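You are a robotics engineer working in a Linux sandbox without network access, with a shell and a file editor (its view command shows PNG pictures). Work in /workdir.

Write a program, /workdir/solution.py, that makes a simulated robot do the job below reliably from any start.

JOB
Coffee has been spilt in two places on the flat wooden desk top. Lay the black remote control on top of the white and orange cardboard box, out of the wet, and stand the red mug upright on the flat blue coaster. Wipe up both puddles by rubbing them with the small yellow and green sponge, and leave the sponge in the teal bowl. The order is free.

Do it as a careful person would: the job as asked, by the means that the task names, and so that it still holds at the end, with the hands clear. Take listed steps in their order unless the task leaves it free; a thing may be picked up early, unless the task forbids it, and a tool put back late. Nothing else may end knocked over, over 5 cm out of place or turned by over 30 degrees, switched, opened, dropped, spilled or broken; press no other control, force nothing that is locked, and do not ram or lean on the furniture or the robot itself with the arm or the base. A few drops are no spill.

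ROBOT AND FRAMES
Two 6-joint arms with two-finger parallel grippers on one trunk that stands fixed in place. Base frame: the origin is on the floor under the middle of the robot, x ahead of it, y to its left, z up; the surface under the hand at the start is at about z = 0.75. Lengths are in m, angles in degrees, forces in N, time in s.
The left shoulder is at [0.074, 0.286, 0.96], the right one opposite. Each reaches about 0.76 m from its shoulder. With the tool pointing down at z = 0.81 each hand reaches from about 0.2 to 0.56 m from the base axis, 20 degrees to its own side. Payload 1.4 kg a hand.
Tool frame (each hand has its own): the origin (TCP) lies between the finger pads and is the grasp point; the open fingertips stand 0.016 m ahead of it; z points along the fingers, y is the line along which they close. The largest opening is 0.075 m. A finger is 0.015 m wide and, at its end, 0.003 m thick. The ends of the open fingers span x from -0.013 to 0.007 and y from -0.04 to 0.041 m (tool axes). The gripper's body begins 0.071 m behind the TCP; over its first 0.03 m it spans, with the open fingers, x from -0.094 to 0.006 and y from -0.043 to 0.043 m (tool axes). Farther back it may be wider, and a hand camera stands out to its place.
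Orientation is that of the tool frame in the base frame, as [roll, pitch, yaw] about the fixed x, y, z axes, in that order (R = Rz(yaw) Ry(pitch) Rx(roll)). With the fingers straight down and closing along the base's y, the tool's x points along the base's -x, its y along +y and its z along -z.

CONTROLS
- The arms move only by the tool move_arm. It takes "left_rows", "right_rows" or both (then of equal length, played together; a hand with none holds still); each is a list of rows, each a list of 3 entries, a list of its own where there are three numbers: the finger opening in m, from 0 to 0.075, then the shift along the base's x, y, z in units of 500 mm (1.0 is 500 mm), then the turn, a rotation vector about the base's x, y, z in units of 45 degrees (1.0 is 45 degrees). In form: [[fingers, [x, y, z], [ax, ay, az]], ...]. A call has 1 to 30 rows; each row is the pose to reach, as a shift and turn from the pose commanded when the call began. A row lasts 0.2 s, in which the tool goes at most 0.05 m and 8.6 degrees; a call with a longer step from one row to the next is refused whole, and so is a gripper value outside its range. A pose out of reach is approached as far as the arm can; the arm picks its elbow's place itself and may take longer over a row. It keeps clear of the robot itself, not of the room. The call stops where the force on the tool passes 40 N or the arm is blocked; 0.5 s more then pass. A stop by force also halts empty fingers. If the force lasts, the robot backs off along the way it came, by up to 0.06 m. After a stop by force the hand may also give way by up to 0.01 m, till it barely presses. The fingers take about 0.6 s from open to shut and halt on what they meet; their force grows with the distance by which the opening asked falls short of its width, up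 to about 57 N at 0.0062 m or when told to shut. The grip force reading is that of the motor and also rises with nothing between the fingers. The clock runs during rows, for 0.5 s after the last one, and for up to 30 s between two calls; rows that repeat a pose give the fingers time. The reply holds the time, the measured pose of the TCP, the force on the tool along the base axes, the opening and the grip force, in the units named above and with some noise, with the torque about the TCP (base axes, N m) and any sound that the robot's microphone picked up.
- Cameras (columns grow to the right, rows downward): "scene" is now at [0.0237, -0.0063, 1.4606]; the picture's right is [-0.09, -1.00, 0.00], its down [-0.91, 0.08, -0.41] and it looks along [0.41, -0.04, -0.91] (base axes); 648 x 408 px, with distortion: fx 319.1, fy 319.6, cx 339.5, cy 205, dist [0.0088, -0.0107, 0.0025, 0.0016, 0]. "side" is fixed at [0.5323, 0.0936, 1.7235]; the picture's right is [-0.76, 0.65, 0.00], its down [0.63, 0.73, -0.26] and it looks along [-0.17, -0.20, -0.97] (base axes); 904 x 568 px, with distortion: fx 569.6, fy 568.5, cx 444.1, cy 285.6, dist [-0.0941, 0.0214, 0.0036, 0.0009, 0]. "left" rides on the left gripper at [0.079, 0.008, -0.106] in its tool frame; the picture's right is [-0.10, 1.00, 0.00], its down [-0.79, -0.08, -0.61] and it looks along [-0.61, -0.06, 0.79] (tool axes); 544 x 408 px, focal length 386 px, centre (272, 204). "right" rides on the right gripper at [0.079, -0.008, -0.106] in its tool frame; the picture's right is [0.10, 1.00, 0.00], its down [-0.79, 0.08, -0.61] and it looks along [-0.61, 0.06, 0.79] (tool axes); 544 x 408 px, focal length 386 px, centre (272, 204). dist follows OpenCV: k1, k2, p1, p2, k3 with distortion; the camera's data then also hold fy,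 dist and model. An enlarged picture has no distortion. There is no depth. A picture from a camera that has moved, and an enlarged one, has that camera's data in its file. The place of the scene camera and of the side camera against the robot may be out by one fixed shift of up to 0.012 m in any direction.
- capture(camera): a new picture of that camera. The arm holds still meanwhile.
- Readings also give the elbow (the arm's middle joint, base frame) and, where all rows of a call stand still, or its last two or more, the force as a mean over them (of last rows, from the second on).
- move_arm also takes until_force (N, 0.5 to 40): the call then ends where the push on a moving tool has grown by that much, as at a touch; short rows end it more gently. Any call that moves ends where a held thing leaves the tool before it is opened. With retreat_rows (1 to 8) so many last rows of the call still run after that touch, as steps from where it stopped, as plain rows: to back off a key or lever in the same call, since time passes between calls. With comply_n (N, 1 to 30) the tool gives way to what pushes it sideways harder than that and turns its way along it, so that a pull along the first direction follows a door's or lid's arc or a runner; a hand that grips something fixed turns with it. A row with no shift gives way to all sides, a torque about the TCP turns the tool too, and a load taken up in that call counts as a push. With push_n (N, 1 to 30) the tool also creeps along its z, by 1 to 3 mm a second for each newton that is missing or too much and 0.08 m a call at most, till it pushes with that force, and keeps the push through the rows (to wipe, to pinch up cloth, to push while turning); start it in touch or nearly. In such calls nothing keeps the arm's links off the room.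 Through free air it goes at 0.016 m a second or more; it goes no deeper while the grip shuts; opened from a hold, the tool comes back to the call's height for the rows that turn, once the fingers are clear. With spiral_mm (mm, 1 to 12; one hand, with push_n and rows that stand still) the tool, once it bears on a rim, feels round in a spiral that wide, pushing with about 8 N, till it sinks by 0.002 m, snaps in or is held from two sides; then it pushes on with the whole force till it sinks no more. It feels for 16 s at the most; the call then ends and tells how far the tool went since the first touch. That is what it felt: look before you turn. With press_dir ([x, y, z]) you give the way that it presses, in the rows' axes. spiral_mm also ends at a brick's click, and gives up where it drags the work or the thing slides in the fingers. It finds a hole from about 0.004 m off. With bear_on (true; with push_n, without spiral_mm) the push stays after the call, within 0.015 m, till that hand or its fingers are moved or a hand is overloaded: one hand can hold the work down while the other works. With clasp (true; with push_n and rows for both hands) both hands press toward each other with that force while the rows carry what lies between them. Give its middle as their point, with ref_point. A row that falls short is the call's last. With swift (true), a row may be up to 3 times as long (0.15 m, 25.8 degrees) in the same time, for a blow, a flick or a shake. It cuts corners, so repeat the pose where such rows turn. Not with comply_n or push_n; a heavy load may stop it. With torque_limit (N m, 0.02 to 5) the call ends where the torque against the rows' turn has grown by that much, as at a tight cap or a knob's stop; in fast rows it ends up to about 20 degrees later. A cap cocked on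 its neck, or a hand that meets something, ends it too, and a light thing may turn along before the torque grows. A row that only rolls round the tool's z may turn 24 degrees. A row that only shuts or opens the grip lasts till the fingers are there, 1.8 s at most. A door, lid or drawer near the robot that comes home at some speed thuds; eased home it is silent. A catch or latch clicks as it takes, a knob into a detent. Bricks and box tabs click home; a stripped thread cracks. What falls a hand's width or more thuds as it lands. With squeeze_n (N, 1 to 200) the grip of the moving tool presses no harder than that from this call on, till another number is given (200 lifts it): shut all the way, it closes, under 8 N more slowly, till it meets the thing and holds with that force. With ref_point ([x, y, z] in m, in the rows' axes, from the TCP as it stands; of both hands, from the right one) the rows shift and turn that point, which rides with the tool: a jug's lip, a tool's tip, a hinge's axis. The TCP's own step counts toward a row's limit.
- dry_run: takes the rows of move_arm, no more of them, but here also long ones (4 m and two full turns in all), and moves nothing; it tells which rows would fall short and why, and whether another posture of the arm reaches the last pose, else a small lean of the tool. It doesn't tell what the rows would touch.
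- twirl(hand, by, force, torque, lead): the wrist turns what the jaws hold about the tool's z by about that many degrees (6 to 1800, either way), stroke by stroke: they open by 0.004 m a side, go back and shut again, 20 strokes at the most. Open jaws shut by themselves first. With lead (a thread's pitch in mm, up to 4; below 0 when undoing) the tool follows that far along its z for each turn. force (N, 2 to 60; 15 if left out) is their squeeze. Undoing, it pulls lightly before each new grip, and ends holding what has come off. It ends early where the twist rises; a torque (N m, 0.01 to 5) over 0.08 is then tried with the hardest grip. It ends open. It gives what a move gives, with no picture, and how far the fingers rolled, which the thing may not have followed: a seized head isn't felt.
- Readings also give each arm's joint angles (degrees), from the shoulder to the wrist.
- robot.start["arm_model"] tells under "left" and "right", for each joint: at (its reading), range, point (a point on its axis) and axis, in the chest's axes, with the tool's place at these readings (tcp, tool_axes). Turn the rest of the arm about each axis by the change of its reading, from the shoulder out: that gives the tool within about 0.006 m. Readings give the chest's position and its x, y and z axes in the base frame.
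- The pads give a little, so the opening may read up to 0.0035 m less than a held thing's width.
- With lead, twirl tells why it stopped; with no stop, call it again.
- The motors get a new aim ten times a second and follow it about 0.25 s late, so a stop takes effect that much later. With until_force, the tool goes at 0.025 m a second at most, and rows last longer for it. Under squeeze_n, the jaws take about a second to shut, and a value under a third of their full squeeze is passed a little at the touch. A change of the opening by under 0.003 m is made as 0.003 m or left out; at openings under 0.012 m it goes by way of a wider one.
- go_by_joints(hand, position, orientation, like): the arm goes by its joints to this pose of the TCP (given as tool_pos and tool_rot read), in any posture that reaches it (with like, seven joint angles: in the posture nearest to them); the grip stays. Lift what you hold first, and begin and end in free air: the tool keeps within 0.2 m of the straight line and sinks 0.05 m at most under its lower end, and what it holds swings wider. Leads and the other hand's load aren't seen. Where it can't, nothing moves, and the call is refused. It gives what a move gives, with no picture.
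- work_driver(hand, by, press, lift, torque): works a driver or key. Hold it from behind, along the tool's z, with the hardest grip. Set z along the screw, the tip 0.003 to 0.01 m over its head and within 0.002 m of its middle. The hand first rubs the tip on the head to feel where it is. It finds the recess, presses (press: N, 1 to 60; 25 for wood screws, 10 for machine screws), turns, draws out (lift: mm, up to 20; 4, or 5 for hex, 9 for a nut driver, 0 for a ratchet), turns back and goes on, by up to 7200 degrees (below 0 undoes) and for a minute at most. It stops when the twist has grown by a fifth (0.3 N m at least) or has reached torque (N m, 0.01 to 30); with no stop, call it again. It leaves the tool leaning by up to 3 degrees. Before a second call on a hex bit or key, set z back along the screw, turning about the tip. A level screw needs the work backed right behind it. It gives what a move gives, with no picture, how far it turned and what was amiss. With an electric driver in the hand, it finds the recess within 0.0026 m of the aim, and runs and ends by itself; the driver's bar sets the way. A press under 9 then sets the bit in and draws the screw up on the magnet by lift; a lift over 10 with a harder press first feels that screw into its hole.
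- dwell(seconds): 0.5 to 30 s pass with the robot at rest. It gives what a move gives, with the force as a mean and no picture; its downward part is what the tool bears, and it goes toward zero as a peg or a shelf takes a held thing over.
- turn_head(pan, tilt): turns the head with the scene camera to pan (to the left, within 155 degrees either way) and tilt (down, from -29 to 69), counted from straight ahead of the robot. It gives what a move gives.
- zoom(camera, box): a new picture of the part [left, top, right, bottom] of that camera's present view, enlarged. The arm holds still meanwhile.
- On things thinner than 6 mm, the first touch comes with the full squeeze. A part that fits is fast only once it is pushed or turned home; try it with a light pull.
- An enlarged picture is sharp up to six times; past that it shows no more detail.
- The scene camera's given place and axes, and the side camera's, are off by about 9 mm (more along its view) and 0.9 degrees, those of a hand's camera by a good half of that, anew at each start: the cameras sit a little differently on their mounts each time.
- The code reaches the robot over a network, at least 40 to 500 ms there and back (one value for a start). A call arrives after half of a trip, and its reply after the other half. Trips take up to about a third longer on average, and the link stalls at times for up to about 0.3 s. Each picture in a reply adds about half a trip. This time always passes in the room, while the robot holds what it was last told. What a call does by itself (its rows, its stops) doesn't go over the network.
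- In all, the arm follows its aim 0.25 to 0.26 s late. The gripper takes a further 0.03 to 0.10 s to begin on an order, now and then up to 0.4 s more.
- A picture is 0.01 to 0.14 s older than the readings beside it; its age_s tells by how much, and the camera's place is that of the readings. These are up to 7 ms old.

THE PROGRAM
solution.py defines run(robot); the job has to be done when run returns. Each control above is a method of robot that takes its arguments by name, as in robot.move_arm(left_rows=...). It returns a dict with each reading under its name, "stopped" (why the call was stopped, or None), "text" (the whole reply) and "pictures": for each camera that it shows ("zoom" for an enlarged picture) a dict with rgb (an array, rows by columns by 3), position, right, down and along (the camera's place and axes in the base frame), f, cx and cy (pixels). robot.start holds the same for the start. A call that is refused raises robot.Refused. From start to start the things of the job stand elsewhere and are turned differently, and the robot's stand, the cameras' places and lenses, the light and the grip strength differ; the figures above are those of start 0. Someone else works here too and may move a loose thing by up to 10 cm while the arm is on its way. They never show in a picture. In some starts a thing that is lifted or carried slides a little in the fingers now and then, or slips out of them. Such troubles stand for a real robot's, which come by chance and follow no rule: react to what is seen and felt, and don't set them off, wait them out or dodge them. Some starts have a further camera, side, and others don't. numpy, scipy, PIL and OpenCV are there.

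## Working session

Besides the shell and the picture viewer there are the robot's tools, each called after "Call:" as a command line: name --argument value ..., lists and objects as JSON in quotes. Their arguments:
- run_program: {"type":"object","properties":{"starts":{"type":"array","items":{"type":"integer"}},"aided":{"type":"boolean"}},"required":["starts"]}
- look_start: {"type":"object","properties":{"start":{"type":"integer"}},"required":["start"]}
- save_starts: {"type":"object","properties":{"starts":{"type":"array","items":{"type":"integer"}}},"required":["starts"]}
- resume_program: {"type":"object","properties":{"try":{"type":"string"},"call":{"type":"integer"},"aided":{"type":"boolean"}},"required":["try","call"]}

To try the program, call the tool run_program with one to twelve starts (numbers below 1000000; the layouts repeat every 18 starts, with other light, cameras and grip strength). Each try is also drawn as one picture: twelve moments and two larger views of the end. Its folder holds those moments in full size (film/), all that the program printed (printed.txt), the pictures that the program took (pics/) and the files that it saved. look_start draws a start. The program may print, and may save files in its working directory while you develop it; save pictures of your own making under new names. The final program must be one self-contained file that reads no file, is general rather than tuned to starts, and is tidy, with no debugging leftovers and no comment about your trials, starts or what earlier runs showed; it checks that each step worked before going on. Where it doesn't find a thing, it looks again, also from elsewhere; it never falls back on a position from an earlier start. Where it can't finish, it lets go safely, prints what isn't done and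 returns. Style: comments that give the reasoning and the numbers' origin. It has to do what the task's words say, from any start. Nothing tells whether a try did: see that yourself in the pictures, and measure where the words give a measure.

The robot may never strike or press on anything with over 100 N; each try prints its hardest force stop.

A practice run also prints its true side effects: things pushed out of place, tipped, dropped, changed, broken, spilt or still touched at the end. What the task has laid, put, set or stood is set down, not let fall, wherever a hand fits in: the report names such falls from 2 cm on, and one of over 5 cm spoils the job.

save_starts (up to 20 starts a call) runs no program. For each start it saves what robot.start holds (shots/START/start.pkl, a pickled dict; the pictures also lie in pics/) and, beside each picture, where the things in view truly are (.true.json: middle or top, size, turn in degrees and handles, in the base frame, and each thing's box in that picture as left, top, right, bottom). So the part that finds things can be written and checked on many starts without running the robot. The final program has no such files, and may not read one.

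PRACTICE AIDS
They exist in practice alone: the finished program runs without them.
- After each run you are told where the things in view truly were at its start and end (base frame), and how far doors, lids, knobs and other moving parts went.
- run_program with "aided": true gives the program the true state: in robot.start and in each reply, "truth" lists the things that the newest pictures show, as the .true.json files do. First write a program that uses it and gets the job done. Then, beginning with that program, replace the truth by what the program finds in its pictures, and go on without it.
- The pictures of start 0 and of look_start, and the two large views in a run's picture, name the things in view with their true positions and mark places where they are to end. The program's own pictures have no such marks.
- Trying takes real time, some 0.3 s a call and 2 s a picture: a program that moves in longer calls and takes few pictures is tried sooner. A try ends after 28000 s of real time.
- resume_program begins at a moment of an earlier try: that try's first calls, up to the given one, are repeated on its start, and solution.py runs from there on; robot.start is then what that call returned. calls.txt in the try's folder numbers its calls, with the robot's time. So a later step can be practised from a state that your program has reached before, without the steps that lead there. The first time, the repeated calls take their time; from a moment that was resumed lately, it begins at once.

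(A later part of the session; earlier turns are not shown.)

View /workdir/dev/a.png

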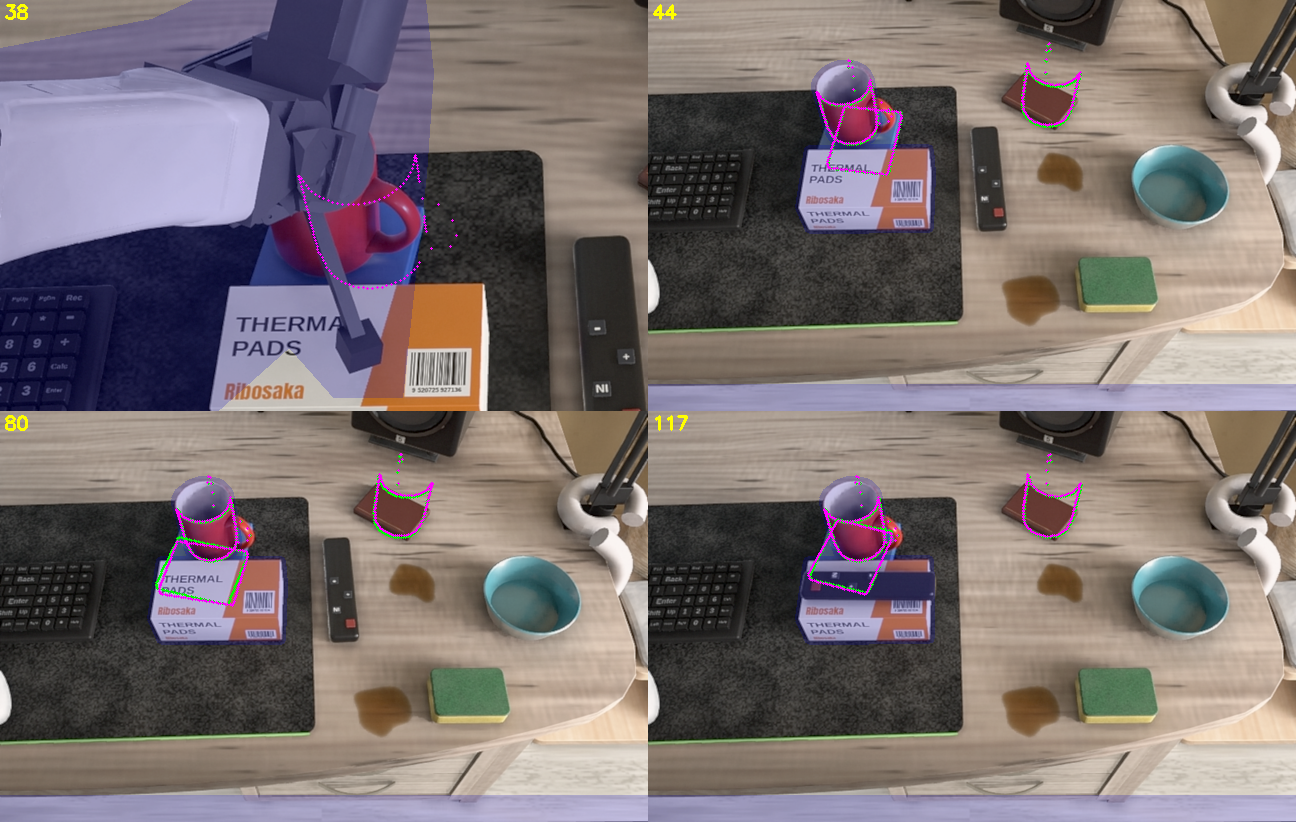

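```bash
cd /workdir/dev; python tl.py 013_start29 58 90 | cut -c1-170 | awk '!/ n1 / || /rem\[|box\[/'; echo; python tl.py 013_start23 50 90 | cut -c1-170 | awk '/box\[|z:/'; echo;  python tl.py 013_start32 78 258 | cut -c1-150 | awk '/z:/ || / n[0-9][0-9] / || (NR>158)'
```

```text
58 80s l n5 [0.547 0.01  0.799] lag[ -8   5 -19] h4 t38 w41.4 g53 F[-6  5 -3]  rem[0.57, 0.015, 0.783],-87.0,4
59 81s l n1 [0.556 0.006 0.818] lag[ -8   7 -20] h4 t40 w41.4 g54 F[-7  5 -2]  rem[0.578, 0.008, 0.802],-87.0,1
60 85s l n18 [0.36  0.219 0.888] lag[-2 -3 -4] h26 t40 w41.3 g52 F[ 2 -2  0]  rem[0.38, 0.228, 0.871],-64.0,6
61 z:scene
62 87s l n1 [0.351 0.228 0.882] lag[-5 -1 -4] h27 t40 w41.3 g53 F[ 3 -2 -1]  rem[0.369, 0.239, 0.865],-63.0,7
63 88s l n1 [0.353 0.228 0.881] lag[-5 -1 -1] h27 t40 w41.3 g53 F[-1  0  2]  rem[0.372, 0.238, 0.865],-63.0,6
64 89s l n1 [0.354 0.227 0.876] lag[-5 -1 -1] h27 t40 w41.3 g53 F[-1  0  3]  rem[0.374, 0.238, 0.86],-63.0,6
65 90s l n1 [0.353 0.228 0.87 ] lag[-5  0 -1] h27 t40 w41.3 g53 F[-1 -1  1]  rem[0.373, 0.238, 0.855],-63.0,6
66 91s l n1 [0.354 0.227 0.866] lag[-4  0 -1] h27 t40 w41.3 g53 F[-2  0  1]  rem[0.373, 0.238, 0.85],-63.0,6
67 92s l n1 [0.353 0.228 0.861] lag[-5  0 -1] h27 t40 w41.3 g53 F[0 0 1]  rem[0.373, 0.238, 0.845],-63.0,6
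68 93s l n1 [0.354 0.227 0.856] lag[-4  0 -1] h27 t40 w41.3 g53 F[ 0 -1  0]  rem[0.374, 0.238, 0.839],-63.0,6
69 94s l n1 [0.353 0.227 0.851] lag[-5  0 -1] h27 t40 w41.3 g53 F[0 0 1]  rem[0.373, 0.238, 0.835],-63.0,6
70 95s l n1 [0.354 0.227 0.846] lag[-5  0  0] h27 t40 w41.3 g53 F[ 0 -1  2]  rem[0.373, 0.238, 0.83],-63.0,6
71 96s l n1 [0.354 0.227 0.841] lag[-4  0  0] h27 t40 w41.3 g53 F[0 1 1]  rem[0.374, 0.238, 0.825],-63.0,6
72 97s l n1 [0.357 0.227 0.839] lag[-1  0  2] h27 t41 w41.3 g53 F[ 1 -1  2]  rem[0.377, 0.237, 0.823],-63.0,6
73 98s l n1 [0.359 0.226 0.838] lag[ 4 -1  6] h27 t42 w41.3 g53 F[0 1 5]  rem[0.379, 0.238, 0.823],-63.0,5
74 99s l n1 [0.36  0.226 0.838] lag[2 0 5] h27 t41 w41.3 g53 F[-4  3  2]  rem[0.38, 0.238, 0.823],-63.0,6
75 100s l n2 [0.361 0.226 0.839] lag[2 0 5] h27 t41 w66.2 g0 F[0 0 0] ['heard: click, click'] rem[0.359, 0.271, 0.765],118.0,180
76 102s l n4 [0.342 0.223 0.873] lag[-3  3 -6] h27 t40 w66.2 g0 F[ 4  0 -3] 
78 106s l n11 [0.237 0.432 1.   ] lag[-3  2  0] h30 t0 w75.0 g0 F[-3 -2 -3] 
79 z:scene
80 z:scene
81 z:scene
82 117s r n20 [ 0.296 -0.184  0.855] lag[ 0 -2  0] h-270 t25 w75.0 g0 F[-3 -1  0] 
83 z:scene
84 c:right
85 119s r n4 [ 0.286 -0.145  0.821] lag[4 2 3] h-268 t25 w75.0 g0 F[ 0 -2  2] 
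86 c:right

56 82s l n20 [0.485 0.186 0.872] lag[-2 -2  1] h76 t34 w41.6 g58 F[-3  1 -1]  rem[0.493, 0.215, 0.86],-13.0,3 box[0.454, 0.215, 0.783],-92.0,0
58 z:scene
59 z:scene
62 z:scene
80 z:scene
82 z:scene

86 101s l n20 [0.24  0.428 0.996] lag[ 0 -2 -4] h29 t1 w75.0 g0 F[ 2  0 -1] 
88 z:scene
89 109s r n20 [ 0.316 -0.263  0.854] lag[-2 -3  0] h-265 t24 w75.0 g0 F[-5  0  0] 
91 z:scene
105 126s r n20 [ 0.332 -0.348  0.836] lag[-2  2 -4] h-4 t25 w39.3 g6 F[-3  2 -2]  spo[0.302, -0.343, 0.827],None,None
107 z:scene
108 z:scene
109 z:scene
110 134s r n19 [ 0.24  -0.05   0.815] lag[1 0 1] h77 t25 w39.3 g5 F[ 1 -1  0]  spo[0.227, -0.072, 0.804],None,None
129 158s r n14 [ 0.476 -0.09   0.812] lag[1 2 2] h8 t25 w39.0 g5 F[-5 -2  1]  spo[0.444, -0.085, 0.802],None,None
149 182s r n17 [ 0.33  -0.364  0.845] lag[ 3 -1  0] h-10 t25 w39.0 g5 F[ 2 -2 -1]  spo[0.301, -0.358, 0.836],None,None
150 z:scene
151 z:scene spo[0.301, -0.357, 0.836],None,None
152 z:scene
153 189s r n17 [ 0.48  -0.109  0.812] lag[0 0 2] h6 t25 w39.3 g6 F[-4 -2  1]  spo[0.45, -0.104, 0.802],None,None
172 213s r n16 [ 0.328 -0.361  0.845] lag[1 1 0] h-10 t25 w39.3 g5 F[ 2  0 -1]  spo[0.299, -0.353, 0.835],None,None
173 z:scene
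174 z:scene
175 z:scene
176 219s r n16 [ 0.48  -0.139  0.812] lag[-3 -2  2] h6 t24 w39.3 g5 F[-5 -2  2]  spo[0.449, -0.134, 0.802],None,None
192 239s r n17 [ 0.334 -0.359  0.842] lag[ 3  0 -3] h-10 t25 w39.3 g5 F[ 4  1 -1]  spo[0.306, -0.351, 0.833],None,None
193 z:scene spo[0.305, -0.351, 0.833],None,None
194 z:scene spo[0.304, -0.351, 0.833],None,None
195 z:scene
196 246s r n16 [ 0.49  -0.137  0.812] lag[-1  0  2] h6 t25 w39.3 g5 F[-4 -1  1]  spo[0.459, -0.133, 0.802],None,None
214 266s r n17 [ 0.33  -0.361  0.846] lag[ 0 -1  1] h-10 t25 w39.3 g6 F[ 6 -2 -1]  spo[0.302, -0.354, 0.836],None,None
215 z:scene
216 z:scene
217 z:scene
218 273s r n16 [ 0.482 -0.133  0.812] lag[-2 -2  2] h19 t25 w39.3 g6 F[-6 -3 -1]  spo[0.452, -0.136, 0.801],None,None
236 291s r n4 [ 0.472 -0.141  0.802] lag[-4 -2 -8] h19 t24 w39.3 g5 F[ 0  2 -3]  spo[0.442, -0.142, 0.791],None,None
237 294s r n10 [ 0.516 -0.275  0.849] lag[-4  1 -7] h13 t24 w39.3 g5 F[-1  1 -2]  spo[0.486, -0.277, 0.84],None,None
238 z:scene
239 295s r n1 [ 0.526 -0.276  0.855] lag[-1  1  4] h13 t25 w39.3 g5 F[-6  1  0]  spo[0.496, -0.277, 0.845],None,None
240 296s r n1 [ 0.526 -0.275  0.853] lag[2 1 7] h13 t26 w39.3 g6 F[-1  0  2]  spo[0.496, -0.277, 0.843],None,None
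241 296s r n1 [ 0.521 -0.276  0.846] lag[1 1 5] h13 t25 w39.3 g5 F[0 0 2]  spo[0.491, -0.278, 0.836],None,None
242 297s r n1 [ 0.523 -0.276  0.842] lag[1 0 6] h13 t25 w39.3 g5 F[3 1 1]  spo[0.493, -0.277, 0.832],None,None
243 298s r n1 [ 0.523 -0.275  0.835] lag[1 0 4] h13 t25 w39.3 g5 F[1 0 2]  spo[0.493, -0.277, 0.826],None,None
244 299s r n1 [ 0.524 -0.276  0.832] lag[3 0 6] h13 t25 w39.3 g5 F[0 1 1]  spo[0.494, -0.277, 0.822],None,None
245 300s r n1 [ 0.522 -0.276  0.826] lag[2 0 5] h13 t25 w39.3 g5 F[-4  0  2]  spo[0.492, -0.278, 0.817],None,None
246 300s r n1 [ 0.523 -0.276  0.821] lag[2 0 5] h13 t25 w39.3 g5 F[0 1 1]  spo[0.493, -0.278, 0.812],None,None
247 301s r n1 [ 0.524 -0.276  0.817] lag[ 3 -1  6] h13 t25 w39.3 g5 F[0 0 2]  spo[0.494, -0.278, 0.809],None,None
248 302s r n1 [ 0.524 -0.276  0.813] lag[ 5 -1  7] h13 t26 w39.3 g5 F[2 1 0]  spo[0.494, -0.278, 0.807],None,None
249 303s r n1 [ 0.524 -0.276  0.81 ] lag[ 7 -1  9] h13 t26 w39.3 g5 F[2 1 2]  spo[0.494, -0.278, 0.806],None,None
250 304s r n1 [ 0.525 -0.275  0.807] lag[ 9 -1 11] h13 t27 w39.3 g5 F[1 0 3]  spo[0.495, -0.278, 0.805],None,None
251 304s r n1 [ 0.526 -0.276  0.808] lag[0 0 5] h13 t26 w39.3 g5 F[-6  0  0]  spo[0.495, -0.278, 0.806],None,None
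252 306s r n2 [ 0.527 -0.275  0.81 ] lag[2 0 6] h13 t26 w75.0 g0 F[0 0 2]  spo[0.498, -0.28, 0.806],None,None
253 307s r n4 [ 0.512 -0.278  0.844] lag[ 2  0 -4] h13 t25 w75.0 g0 F[ 4  1 -1]  spo[0.495, -0.278, 0.807],None,None
254 308s r n2 [ 0.507 -0.279  0.877] lag[-3 -1 -8] h13 t24 w75.0 g0 F[-1  0 -2]  spo[0.496, -0.278, 0.807],None,None
255 312s r n14 [ 0.243 -0.429  0.994] lag[ 3  1 -6] h-30 t1 w75.0 g0 F[ 2 -1 -1]  spo[0.505, -0.289, 0.802],None,None
256 z:scene
257 z:scene
258 z:scene
```

```bash
cd /workdir; wc -l src/*.py; cat src/a_head.py src/b_vision.py
```

```text
   51 src/a_head.py
  376 src/b_vision.py
  353 src/c_arm.py
  128 src/d_desk.py
  165 src/e_plan.py
  308 src/f_job.py
 1381 total
"""Tidy the desk: mug onto the coaster, remote onto the box, wipe up, sponge into the bowl."""
import itertools
import re
from collections import Counter
from dataclasses import dataclass, replace

import cv2
import numpy as np
from scipy.ndimage import map_coordinates
from scipy.optimize import least_squares
from scipy.spatial.transform import Rotation

UP = np.array([0.0, 0.0, 1.0])
DESK_Z = 0.75                  # top of the desk
MAT_Z = 0.753                  # top of the black desk mat
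WORK_X = (0.18, 0.82)          # the part of the desk where the things of the job are sought
WORK_Y = (-0.50, 0.45)
OPEN = 0.075                   # widest opening of the fingers


class Setback(Exception):
    """A step did not work out; the hand is put in order and the desk looked over again."""


def turn(vector):
    """Rotation matrix for a rotation vector in degrees."""
    return Rotation.from_rotvec(vector, degrees=True).as_matrix()


def turn_between(start, end):
    """Rotation vector (degrees, base axes) that takes one orientation to another."""
    return Rotation.from_matrix(end @ start.T).as_rotvec(degrees=True)


def along(yaw):
    """Level unit vector that points to the given yaw."""
    return np.array([np.cos(np.radians(yaw)), np.sin(np.radians(yaw)), 0.0])


def bearing(vector):
    return np.degrees(np.arctan2(vector[1], vector[0]))


def wrap(angle, period=360.0):
    return (angle + period / 2) % period - period / 2


def level_gap(a, b):
    """Distance between two points as seen from above."""
    return float(np.hypot(a[0] - b[0], a[1] - b[1]))


# ------------------------------------------------------------------------------ the things

@dataclass(frozen=True)
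class Shape:
    """An upright block with rounded corners, known by its colour. Sizes are measured, in m."""
    colour: str
    length: float
    width: float
    height: float
    corner: float
    bevel: float = 0.0         # how much is cut off its level edges

    @property
    def is_round(self):
        return self.corner >= self.length / 2

    def ring(self, z, inset=0.0):
        """The block's level section at height z, in its own axes."""
        radius = max(self.corner - inset, 0.0)
        a, b = self.length / 2 - inset - radius, self.width / 2 - inset - radius
        steps = np.linspace(0, 90, 9 if self.is_round else 4)
        return np.array([(sx * a, sy * b, z) + radius * along(90 * quarter + step)
                         for quarter, (sx, sy) in enumerate([(1, 1), (-1, 1), (-1, -1), (1, -1)])
                         for step in steps])


MUG = Shape("red", 0.078, 0.078, 0.095, 0.039)
COASTER = Shape("blue", 0.110, 0.090, 0.014, 0.001, 0.001)
BOX = Shape("carton", 0.170, 0.095, 0.060, 0.001)
REMOTE = Shape("dark", 0.180, 0.040, 0.018, 0.007, 0.004)
BOWL = Shape("teal", 0.132, 0.132, 0.041, 0.066)
SPONGE = Shape("foam", 0.094, 0.064, 0.032, 0.006, 0.002)
SPONGE_ON_EDGE = Shape("foam", 0.094, 0.032, 0.064, 0.004, 0.002)
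WALLET = Shape("leather", 0.105, 0.080, 0.014, 0.006, 0.002)
# Middle line of the mug's handle: (distance from the mug's axis, height).
HANDLE = np.array([(0.048, 0.081), (0.060, 0.081), (0.070, 0.070), (0.072, 0.055),
                   (0.066, 0.040), (0.050, 0.028)])
HANDLE_RADIUS = 0.008


@dataclass
class Thing:
    """A shape at a place. For the mug, yaw is the way its handle points."""
    shape: Shape
    foot: np.ndarray           # middle of its underside
    yaw: float = 0.0
    support: float = 0.0       # share of its outline that the picture bore out

    @property
    def top(self):
        return self.foot[2] + self.shape.height

    def place(self, own):
        return own @ turn(self.yaw * UP).T + self.foot

    def own(self, points):
        return (points - self.foot) @ turn(self.yaw * UP)

    def shifted(self, shift):
        return replace(self, foot=self.foot + shift)

    def corners(self):
        s = self.shape
        return self.place(np.vstack([s.ring(0, s.bevel), s.ring(s.bevel),
                                     s.ring(s.height - s.bevel), s.ring(s.height, s.bevel)]))

    def handle(self):
        return self.place(np.c_[HANDLE[:, 0], np.zeros(len(HANDLE)), HANDLE[:, 1]])

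    def balls(self):
        """Its surface as balls (x, y, z, r), close enough together to keep it off other things."""
        s = self.shape
        line = s.ring(0)
        ends = np.cumsum(np.linalg.norm(line - np.roll(line, 1, axis=0), axis=1))
        marks = np.arange(0, ends[-1], 0.015)
        ring = np.stack([np.interp(marks, ends, line[:, k], period=ends[-1]) for k in range(3)], axis=1)
        points = self.place(np.vstack([ring + z * UP for z in np.linspace(0, s.height, 3)]))
        balls = np.c_[points, np.zeros(len(points))]
        return np.vstack([balls, np.c_[self.handle(), np.full(len(HANDLE), HANDLE_RADIUS)]]) if s is MUG else balls

    def covers(self, point, margin=0.0):
        """Whether a point lies over the thing, at least a margin within its outline."""
        s, own = self.shape, np.abs(self.own(point))
        if s.is_round:
            return np.hypot(own[0], own[1]) < s.corner - margin
        return own[0] < s.length / 2 - margin and own[1] < s.width / 2 - margin

    def handle_gap(self, points):
        return np.linalg.norm(points[:, None] - self.handle(), axis=2).min(axis=1) - HANDLE_RADIUS

    def gap(self, points):
        """Distance of each point from the thing; below zero inside it."""
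        s, own = self.shape, self.own(points)
        flat = np.abs(own[..., :2]) - (s.length / 2 - s.corner, s.width / 2 - s.corner)
        side = (np.linalg.norm(np.maximum(flat, 0), axis=-1)
                + np.minimum(flat.max(axis=-1), 0) - s.corner)
        above = own[..., 2] - s.height
        gap = np.hypot(np.maximum(side, 0), np.maximum(above, 0)) + np.minimum(np.maximum(side, above), 0)
        return np.minimum(gap, self.handle_gap(points)) if s is MUG else gap

    def border(self, view):
        """Closed line in space round the part of the thing that shows its colour."""
        if self.shape is BOWL:         # its outer wall mirrors the desk, so only the rim counts
            return self.place(BOWL.ring(BOWL.height))
        if self.shape is not MUG:
            corners = self.corners()
            hull = cv2.convexHull(view.project(corners).astype(np.float32), returnPoints=False)
            return corners[hull.ravel()]
        # The mug is white inside, so only the near half of its wall is red.
        radius = MUG.corner
        half = np.degrees(np.arccos(min(radius / max(level_gap(view.pos, self.foot), 1e-3), 0.9)))
        arc = np.array([along(bearing(view.pos - self.foot) + a) for a in np.linspace(-half, half, 19)])
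        return self.foot + np.vstack([arc * (radius - 0.002) + 0.002 * UP,
                                      arc[-1] * radius + 0.012 * UP,
                                      arc[-1] * radius + (MUG.height - 0.002) * UP,
                                      arc[-2:0:-1] * (radius - 0.001) + MUG.height * UP,
                                      arc[0] * radius + (MUG.height - 0.002) * UP,
                                      arc[0] * radius + 0.012 * UP])


# ------------------------------------------------------------------------------ seeing

class View:
    """A picture without distortion (a hand's, or an enlarged one) and where it was taken from."""

    def __init__(self, picture):
        self.rgb = picture["rgb"]
        self.size = np.array(self.rgb.shape[1::-1])
        self.f = picture["f"]
        self.centre = np.array([picture["cx"], picture["cy"]]) - 0.5    # counted in pixel middles
        self.pos = np.array(picture["position"], float)
        self.axes = Rotation.from_matrix(
            np.array([picture["right"], picture["down"], picture["along"]]).T).as_matrix()
        self.hidden = np.zeros(self.rgb.shape[:2], np.uint8)            # where something is in the way
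        smooth = cv2.GaussianBlur(self.rgb.astype(np.float32) / 255, (0, 0), 0.8)
        self.hue, self.sat, self.val = cv2.split(cv2.cvtColor(smooth, cv2.COLOR_RGB2HSV))

    def project(self, points):
        own = (points - self.pos) @ self.axes
        return own[..., :2] / np.maximum(own[..., 2:], 0.01) * self.f + self.centre

    def on_level(self, pixels, z):
        """Where the pixels' rays meet the level plane at height z."""
        flat = (np.asarray(pixels, float) - self.centre) / self.f
        rays = np.concatenate([flat, np.ones_like(flat[..., :1])], axis=-1) @ self.axes.T
        return self.pos + rays * (z - self.pos[2]) / np.minimum(rays[..., 2:], -1e-3)

    def scale(self, point):
        """Pixels per metre at a point."""
        return self.f / max((point - self.pos) @ self.axes[:, 2], 0.03)

    def cover(self, points, margin=0):
        """Mask of the pixels that the points' hull takes up, widened by a margin in pixels."""
        hull = cv2.convexHull(np.clip(self.project(points), -3000, 3000).round().astype(np.int32))
        mask = cv2.fillConvexPoly(np.zeros_like(self.hidden), hull, 1)
        return cv2.polylines(mask, [hull], True, 1, 2 * margin + 1)

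    def hide(self, points, margin=3):
        self.hidden |= self.cover(points, margin)

    def sees(self, pixels):
        inside = np.all((pixels > 2) & (pixels < self.size - 3), axis=-1)
        return inside & (pick(self.hidden, pixels) == 0)

    def evidence(self, colour):
        """A map that is higher by about 1 on a thing of this colour than around it.

        The bounds lie well outside the spread of hue and saturation that light and
        cameras cause, and between the colours that are alike (mug and wallet, box and
        coffee, bowl and coaster).
        """
        hue, sat, val = self.hue, self.sat, self.val
        if colour == "dark":           # the remote is at least three times darker than wood or box
            return -np.log(val + 0.06) / np.log(3.0)

        def tint(low, high, least_sat, least_val):
            return ((hue - low) % 360 < high - low) & (sat > least_sat) & (val > least_val)

        if colour == "deep red":
            mask = tint(-15, 11, 0.62, 0.12)
        elif colour == "red":          # toward its outline the glaze mirrors the room and pales
            mask = tint(-15, 11, 0.27, 0.12)
        elif colour == "key":
            mask = tint(-20, 12, 0.42, 0.15)
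        elif colour == "blue":
            mask = tint(204, 240, 0.25, 0.30)
        elif colour == "teal":
            mask = tint(160, 203, 0.18, 0.10)
        elif colour == "foam":
            mask = tint(75, 165, 0.22, 0.08) | tint(40, 75, 0.35, 0.12)
        elif colour == "leather":
            mask = tint(-20, 15, 0.28, 0.06) & (sat < 0.66) & (val < 0.6)
        elif colour == "coffee":
            mask = tint(14, 39, 0.50, 0.06) & (val < 0.62)
        elif colour == "orange":
            mask = tint(14, 42, 0.50, 0.55)
        else:                          # carton: orange or white
            mask = tint(14, 42, 0.50, 0.45) | ((sat < 0.14) & (val > 0.42))
        return mask.astype(np.float32)


def pick(image, pixels):
    """Values of an image at the nearest pixels."""
    u = np.clip(np.rint(pixels[..., 0]).astype(int), 0, image.shape[1] - 1)
    v = np.clip(np.rint(pixels[..., 1]).astype(int), 0, image.shape[0] - 1)
    return image[v, u]


def outline(view, thing, count=120):
    """Points evenly spread along a thing's border in the picture, and their outward normals."""
    line = thing.border(view)
    line = np.vstack([line, line[:1]])
    pixels = view.project(line)
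    sides = np.diff(pixels, axis=0)
    length = np.linalg.norm(sides, axis=1) + 1e-9
    ends = np.cumsum(np.linalg.norm(np.diff(line, axis=0), axis=1) + 1e-9)
    marks = (np.arange(count) + 0.5) / count * ends[-1]
    index = np.searchsorted(ends, marks)
    points = np.stack([np.interp(marks, np.r_[0, ends], line[:, k]) for k in range(3)], axis=1)
    sense = np.sign(cv2.contourArea(pixels.astype(np.float32), oriented=True))
    normals = (sense * np.c_[sides[:, 1], -sides[:, 0]] / length[:, None])[index]
    if thing.shape is MUG:             # no edge shows where the handle, red as well, is in the way
        handle = thing.handle()
        handle = handle[(handle - thing.foot) @ along(bearing(thing.foot - view.pos)) < MUG.corner]
        apart = np.linalg.norm(view.project(points)[:, None] - view.project(handle), axis=2)
        free = np.all(apart > 1.5 * HANDLE_RADIUS * view.scale(thing.foot), axis=1)
        return points[free], normals[free]
    return points, normals


def trace_edges(contrast, pixels, normals, reach):
    """Along each normal, the best step within reach: its place and its strength from 0 to 1."""
    offsets = np.arange(-reach, reach + 0.1, 0.5)
    spots = pixels + offsets[:, None, None] * normals
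    steps = np.clip(contrast(spots, normals), 0, None)
    best = (steps * (1 - 0.3 * np.abs(offsets[:, None]) / reach)).argmax(axis=0)
    near = np.abs(offsets[:, None] - offsets[best]) <= 3
    weights = steps ** 2 * near + 1e-9
    shift = (weights * offsets[:, None]).sum(axis=0) / weights.sum(axis=0)
    return pixels + shift[:, None] * normals, np.minimum(steps[best, np.arange(len(best))], 1.0)


def sample(image, pixels):
    return map_coordinates(image, [pixels[..., 1], pixels[..., 0]], order=1, mode="nearest")


def softened(miss, limit):
    """Misses that count less and less beyond the limit, so that stray edges do no harm."""
    return miss / np.sqrt(1 + (miss / limit) ** 2)


def search(view, guess, span, yaws, rise=0.0):
    """Slide, turn and raise the guess over a grid, and keep the place where its outline fits best."""
    evidence = view.evidence(guess.shape.colour)
    step = 0.004
    depth = max(step * view.scale(guess.foot), 2.0)
    evidence = cv2.GaussianBlur(evidence, (0, 0), depth / 2)
    shifts = np.array(list(itertools.product(*(np.arange(-far, far + step / 2, step) for far in (span, span, rise)))))
    best, best_score = guess, -np.inf
    for yaw in yaws:
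        points, normals = outline(view, replace(guess, yaw=yaw), 60)
        pixels = view.project(points + shifts[:, None])
        steps = pick(evidence, pixels - depth * normals) - pick(evidence, pixels + depth * normals)
        score = (np.clip(steps, -1, 1) * view.sees(pixels)).mean(axis=1)
        if score.max() > best_score:
            best_score = score.max()
            best = replace(guess, foot=guess.foot + shifts[score.argmax()], yaw=yaw)
    return best


def refine(view, guess, slack=0.05, rise=0.0, lean=0.0, pivot=None):
    """Fit a thing's outline to the edges in the picture.

    slack and rise (m) say how unsure the guess's place and height are. A hand's camera
    leans by some degrees more than it reads; with lean (degrees) and a pivot (the TCP) that
    is fitted too, so that the result is right relative to the fingers. Returns the thing
    and the lean as a rotation vector.
    """
    evidence = view.evidence(guess.shape.colour)
    spread = np.array([slack, slack, rise, 0.0 if guess.shape.is_round else 20.0, lean, lean])
    pivot = guess.foot if pivot is None else pivot

    def contrast(spots, normals):
        return sample(evidence, spots - 2 * normals) - sample(evidence, spots + 2 * normals)

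    def posed(state):
        change = state * spread
        thing = replace(guess, foot=guess.foot + change[:3], yaw=guess.yaw + change[3])
        return thing, np.r_[change[4:], 0.0]

    def shown(points, tip):
        return view.project((points - pivot) @ turn(tip) + pivot)

    state = np.zeros(6)
    wide = max(0.007 * view.scale(guess.foot), 5.0)
    for reach in (wide, wide, wide * 0.6, 5.0, 4.0):
        thing, tip = posed(state)
        points, normals = outline(view, thing)
        own = thing.own(points)
        edges, strength = trace_edges(contrast, shown(points, tip), normals, reach)
        weight = strength * view.sees(edges) * (strength > 0.3)

        def misses(state):
            thing, tip = posed(state)
            return ((shown(thing.place(own), tip) - edges) * normals).sum(axis=1)

        # Neighbouring edge points err together, so each counts as if it were 3 px uncertain.
        state = least_squares(
            lambda s: np.r_[weight * softened(misses(s), reach / 2) / 3, s], state).x
    thing, tip = posed(state)
    borne_out = (weight > 0) & (np.abs(misses(state)) < max(2.0, wide / 4))
    visible = view.sees(shown(thing.place(own), tip))
    thing.support = borne_out.sum() / max(visible.sum(), len(own) / 3)
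    return thing, tip


def blobs(view, mask, z, least_area, most_area=1.0):
    """Patches of a mask over the work area, largest first, each as its points at height z."""
    mask = (mask > 0.5).astype(np.uint8) & (1 - view.hidden)
    mask = cv2.morphologyEx(mask, cv2.MORPH_OPEN, np.ones((3, 3), np.uint8))
    count, labels, stats, middles = cv2.connectedComponentsWithStats(mask)
    found = []
    for k in np.argsort(-stats[1:, cv2.CC_STAT_AREA]) + 1:
        middle = view.on_level(middles[k], z)
        area = stats[k, cv2.CC_STAT_AREA] / view.scale(middle) ** 2
        if (least_area <= area <= most_area and WORK_X[0] < middle[0] < WORK_X[1]
                and WORK_Y[0] < middle[1] < WORK_Y[1]):
            found.append(view.on_level(np.argwhere(labels == k)[:, ::-1], z))
    return found


def seek(view, guess, span, twist=90.0):
    """The best fit within a span (m) and a twist (degrees) of the guess."""
    steps = 0 if guess.shape.is_round else int(twist / 7.5)
    return refine(view, search(view, guess, span, guess.yaw + 7.5 * np.arange(-steps, steps + 1)))[0]


def find(view, shape, z):
    """The best fit of a shape that stands at height z, sought round the patches of its colour."""
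    level = z + shape.height / 2
    if shape is REMOTE:     # by its red key, or as a dark patch of its size, keys down
        seeds = [(patch, 0.08) for patch in blobs(view, view.evidence("key"), level, 3e-5, 3e-4)[:4]]
        seeds += [(patch, 0.03) for patch in blobs(view, view.val < 0.25, level, 4e-3, 1.1e-2)[:2]]
    elif shape is BOX:      # white is everywhere, so by its orange end
        seeds = [(patch, 0.07) for patch in blobs(view, view.evidence("orange"), level, 5e-4)[:3]]
    else:
        colour = "deep red" if shape is MUG else shape.colour
        seeds = [(patch, 0.04) for patch in blobs(view, view.evidence(colour), level, 3e-4)[:3]]
    fits = [seek(view, Thing(shape, np.r_[patch.mean(axis=0)[:2], z]), span) for patch, span in seeds]
    return max(fits, key=lambda thing: thing.support, default=Thing(shape, np.zeros(3)))


def in_line(view, thing, z):
    """The thing as standing at another height along the same line of sight."""
    half = thing.shape.height / 2
    return replace(thing, foot=view.on_level(view.project(thing.foot + half * UP), z + half) - half * UP)


def at_level(view, thing, z):
    """The thing fitted anew as standing at another height."""
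    return seek(view, in_line(view, thing, z), 0.012, 0.0)


def find_handle(view, mug):
    """Turn the mug to where most of its handle falls on red outside of its body."""
    red = cv2.GaussianBlur(view.evidence("red"), (0, 0), 1.5)
    body = view.cover(mug.corners(), 2)
    yaws = np.arange(-180.0, 180.0, 4.0)
    scores = []
    for yaw in yaws:
        pixels = view.project(replace(mug, yaw=yaw).handle())
        scores.append(((pick(red, pixels) - 0.3) * (pick(body, pixels) == 0)).sum())
    scores = np.convolve(np.tile(scores, 3), np.ones(3), "same")[len(yaws):2 * len(yaws)]
    return replace(mug, yaw=float(yaws[scores.argmax()]))
```

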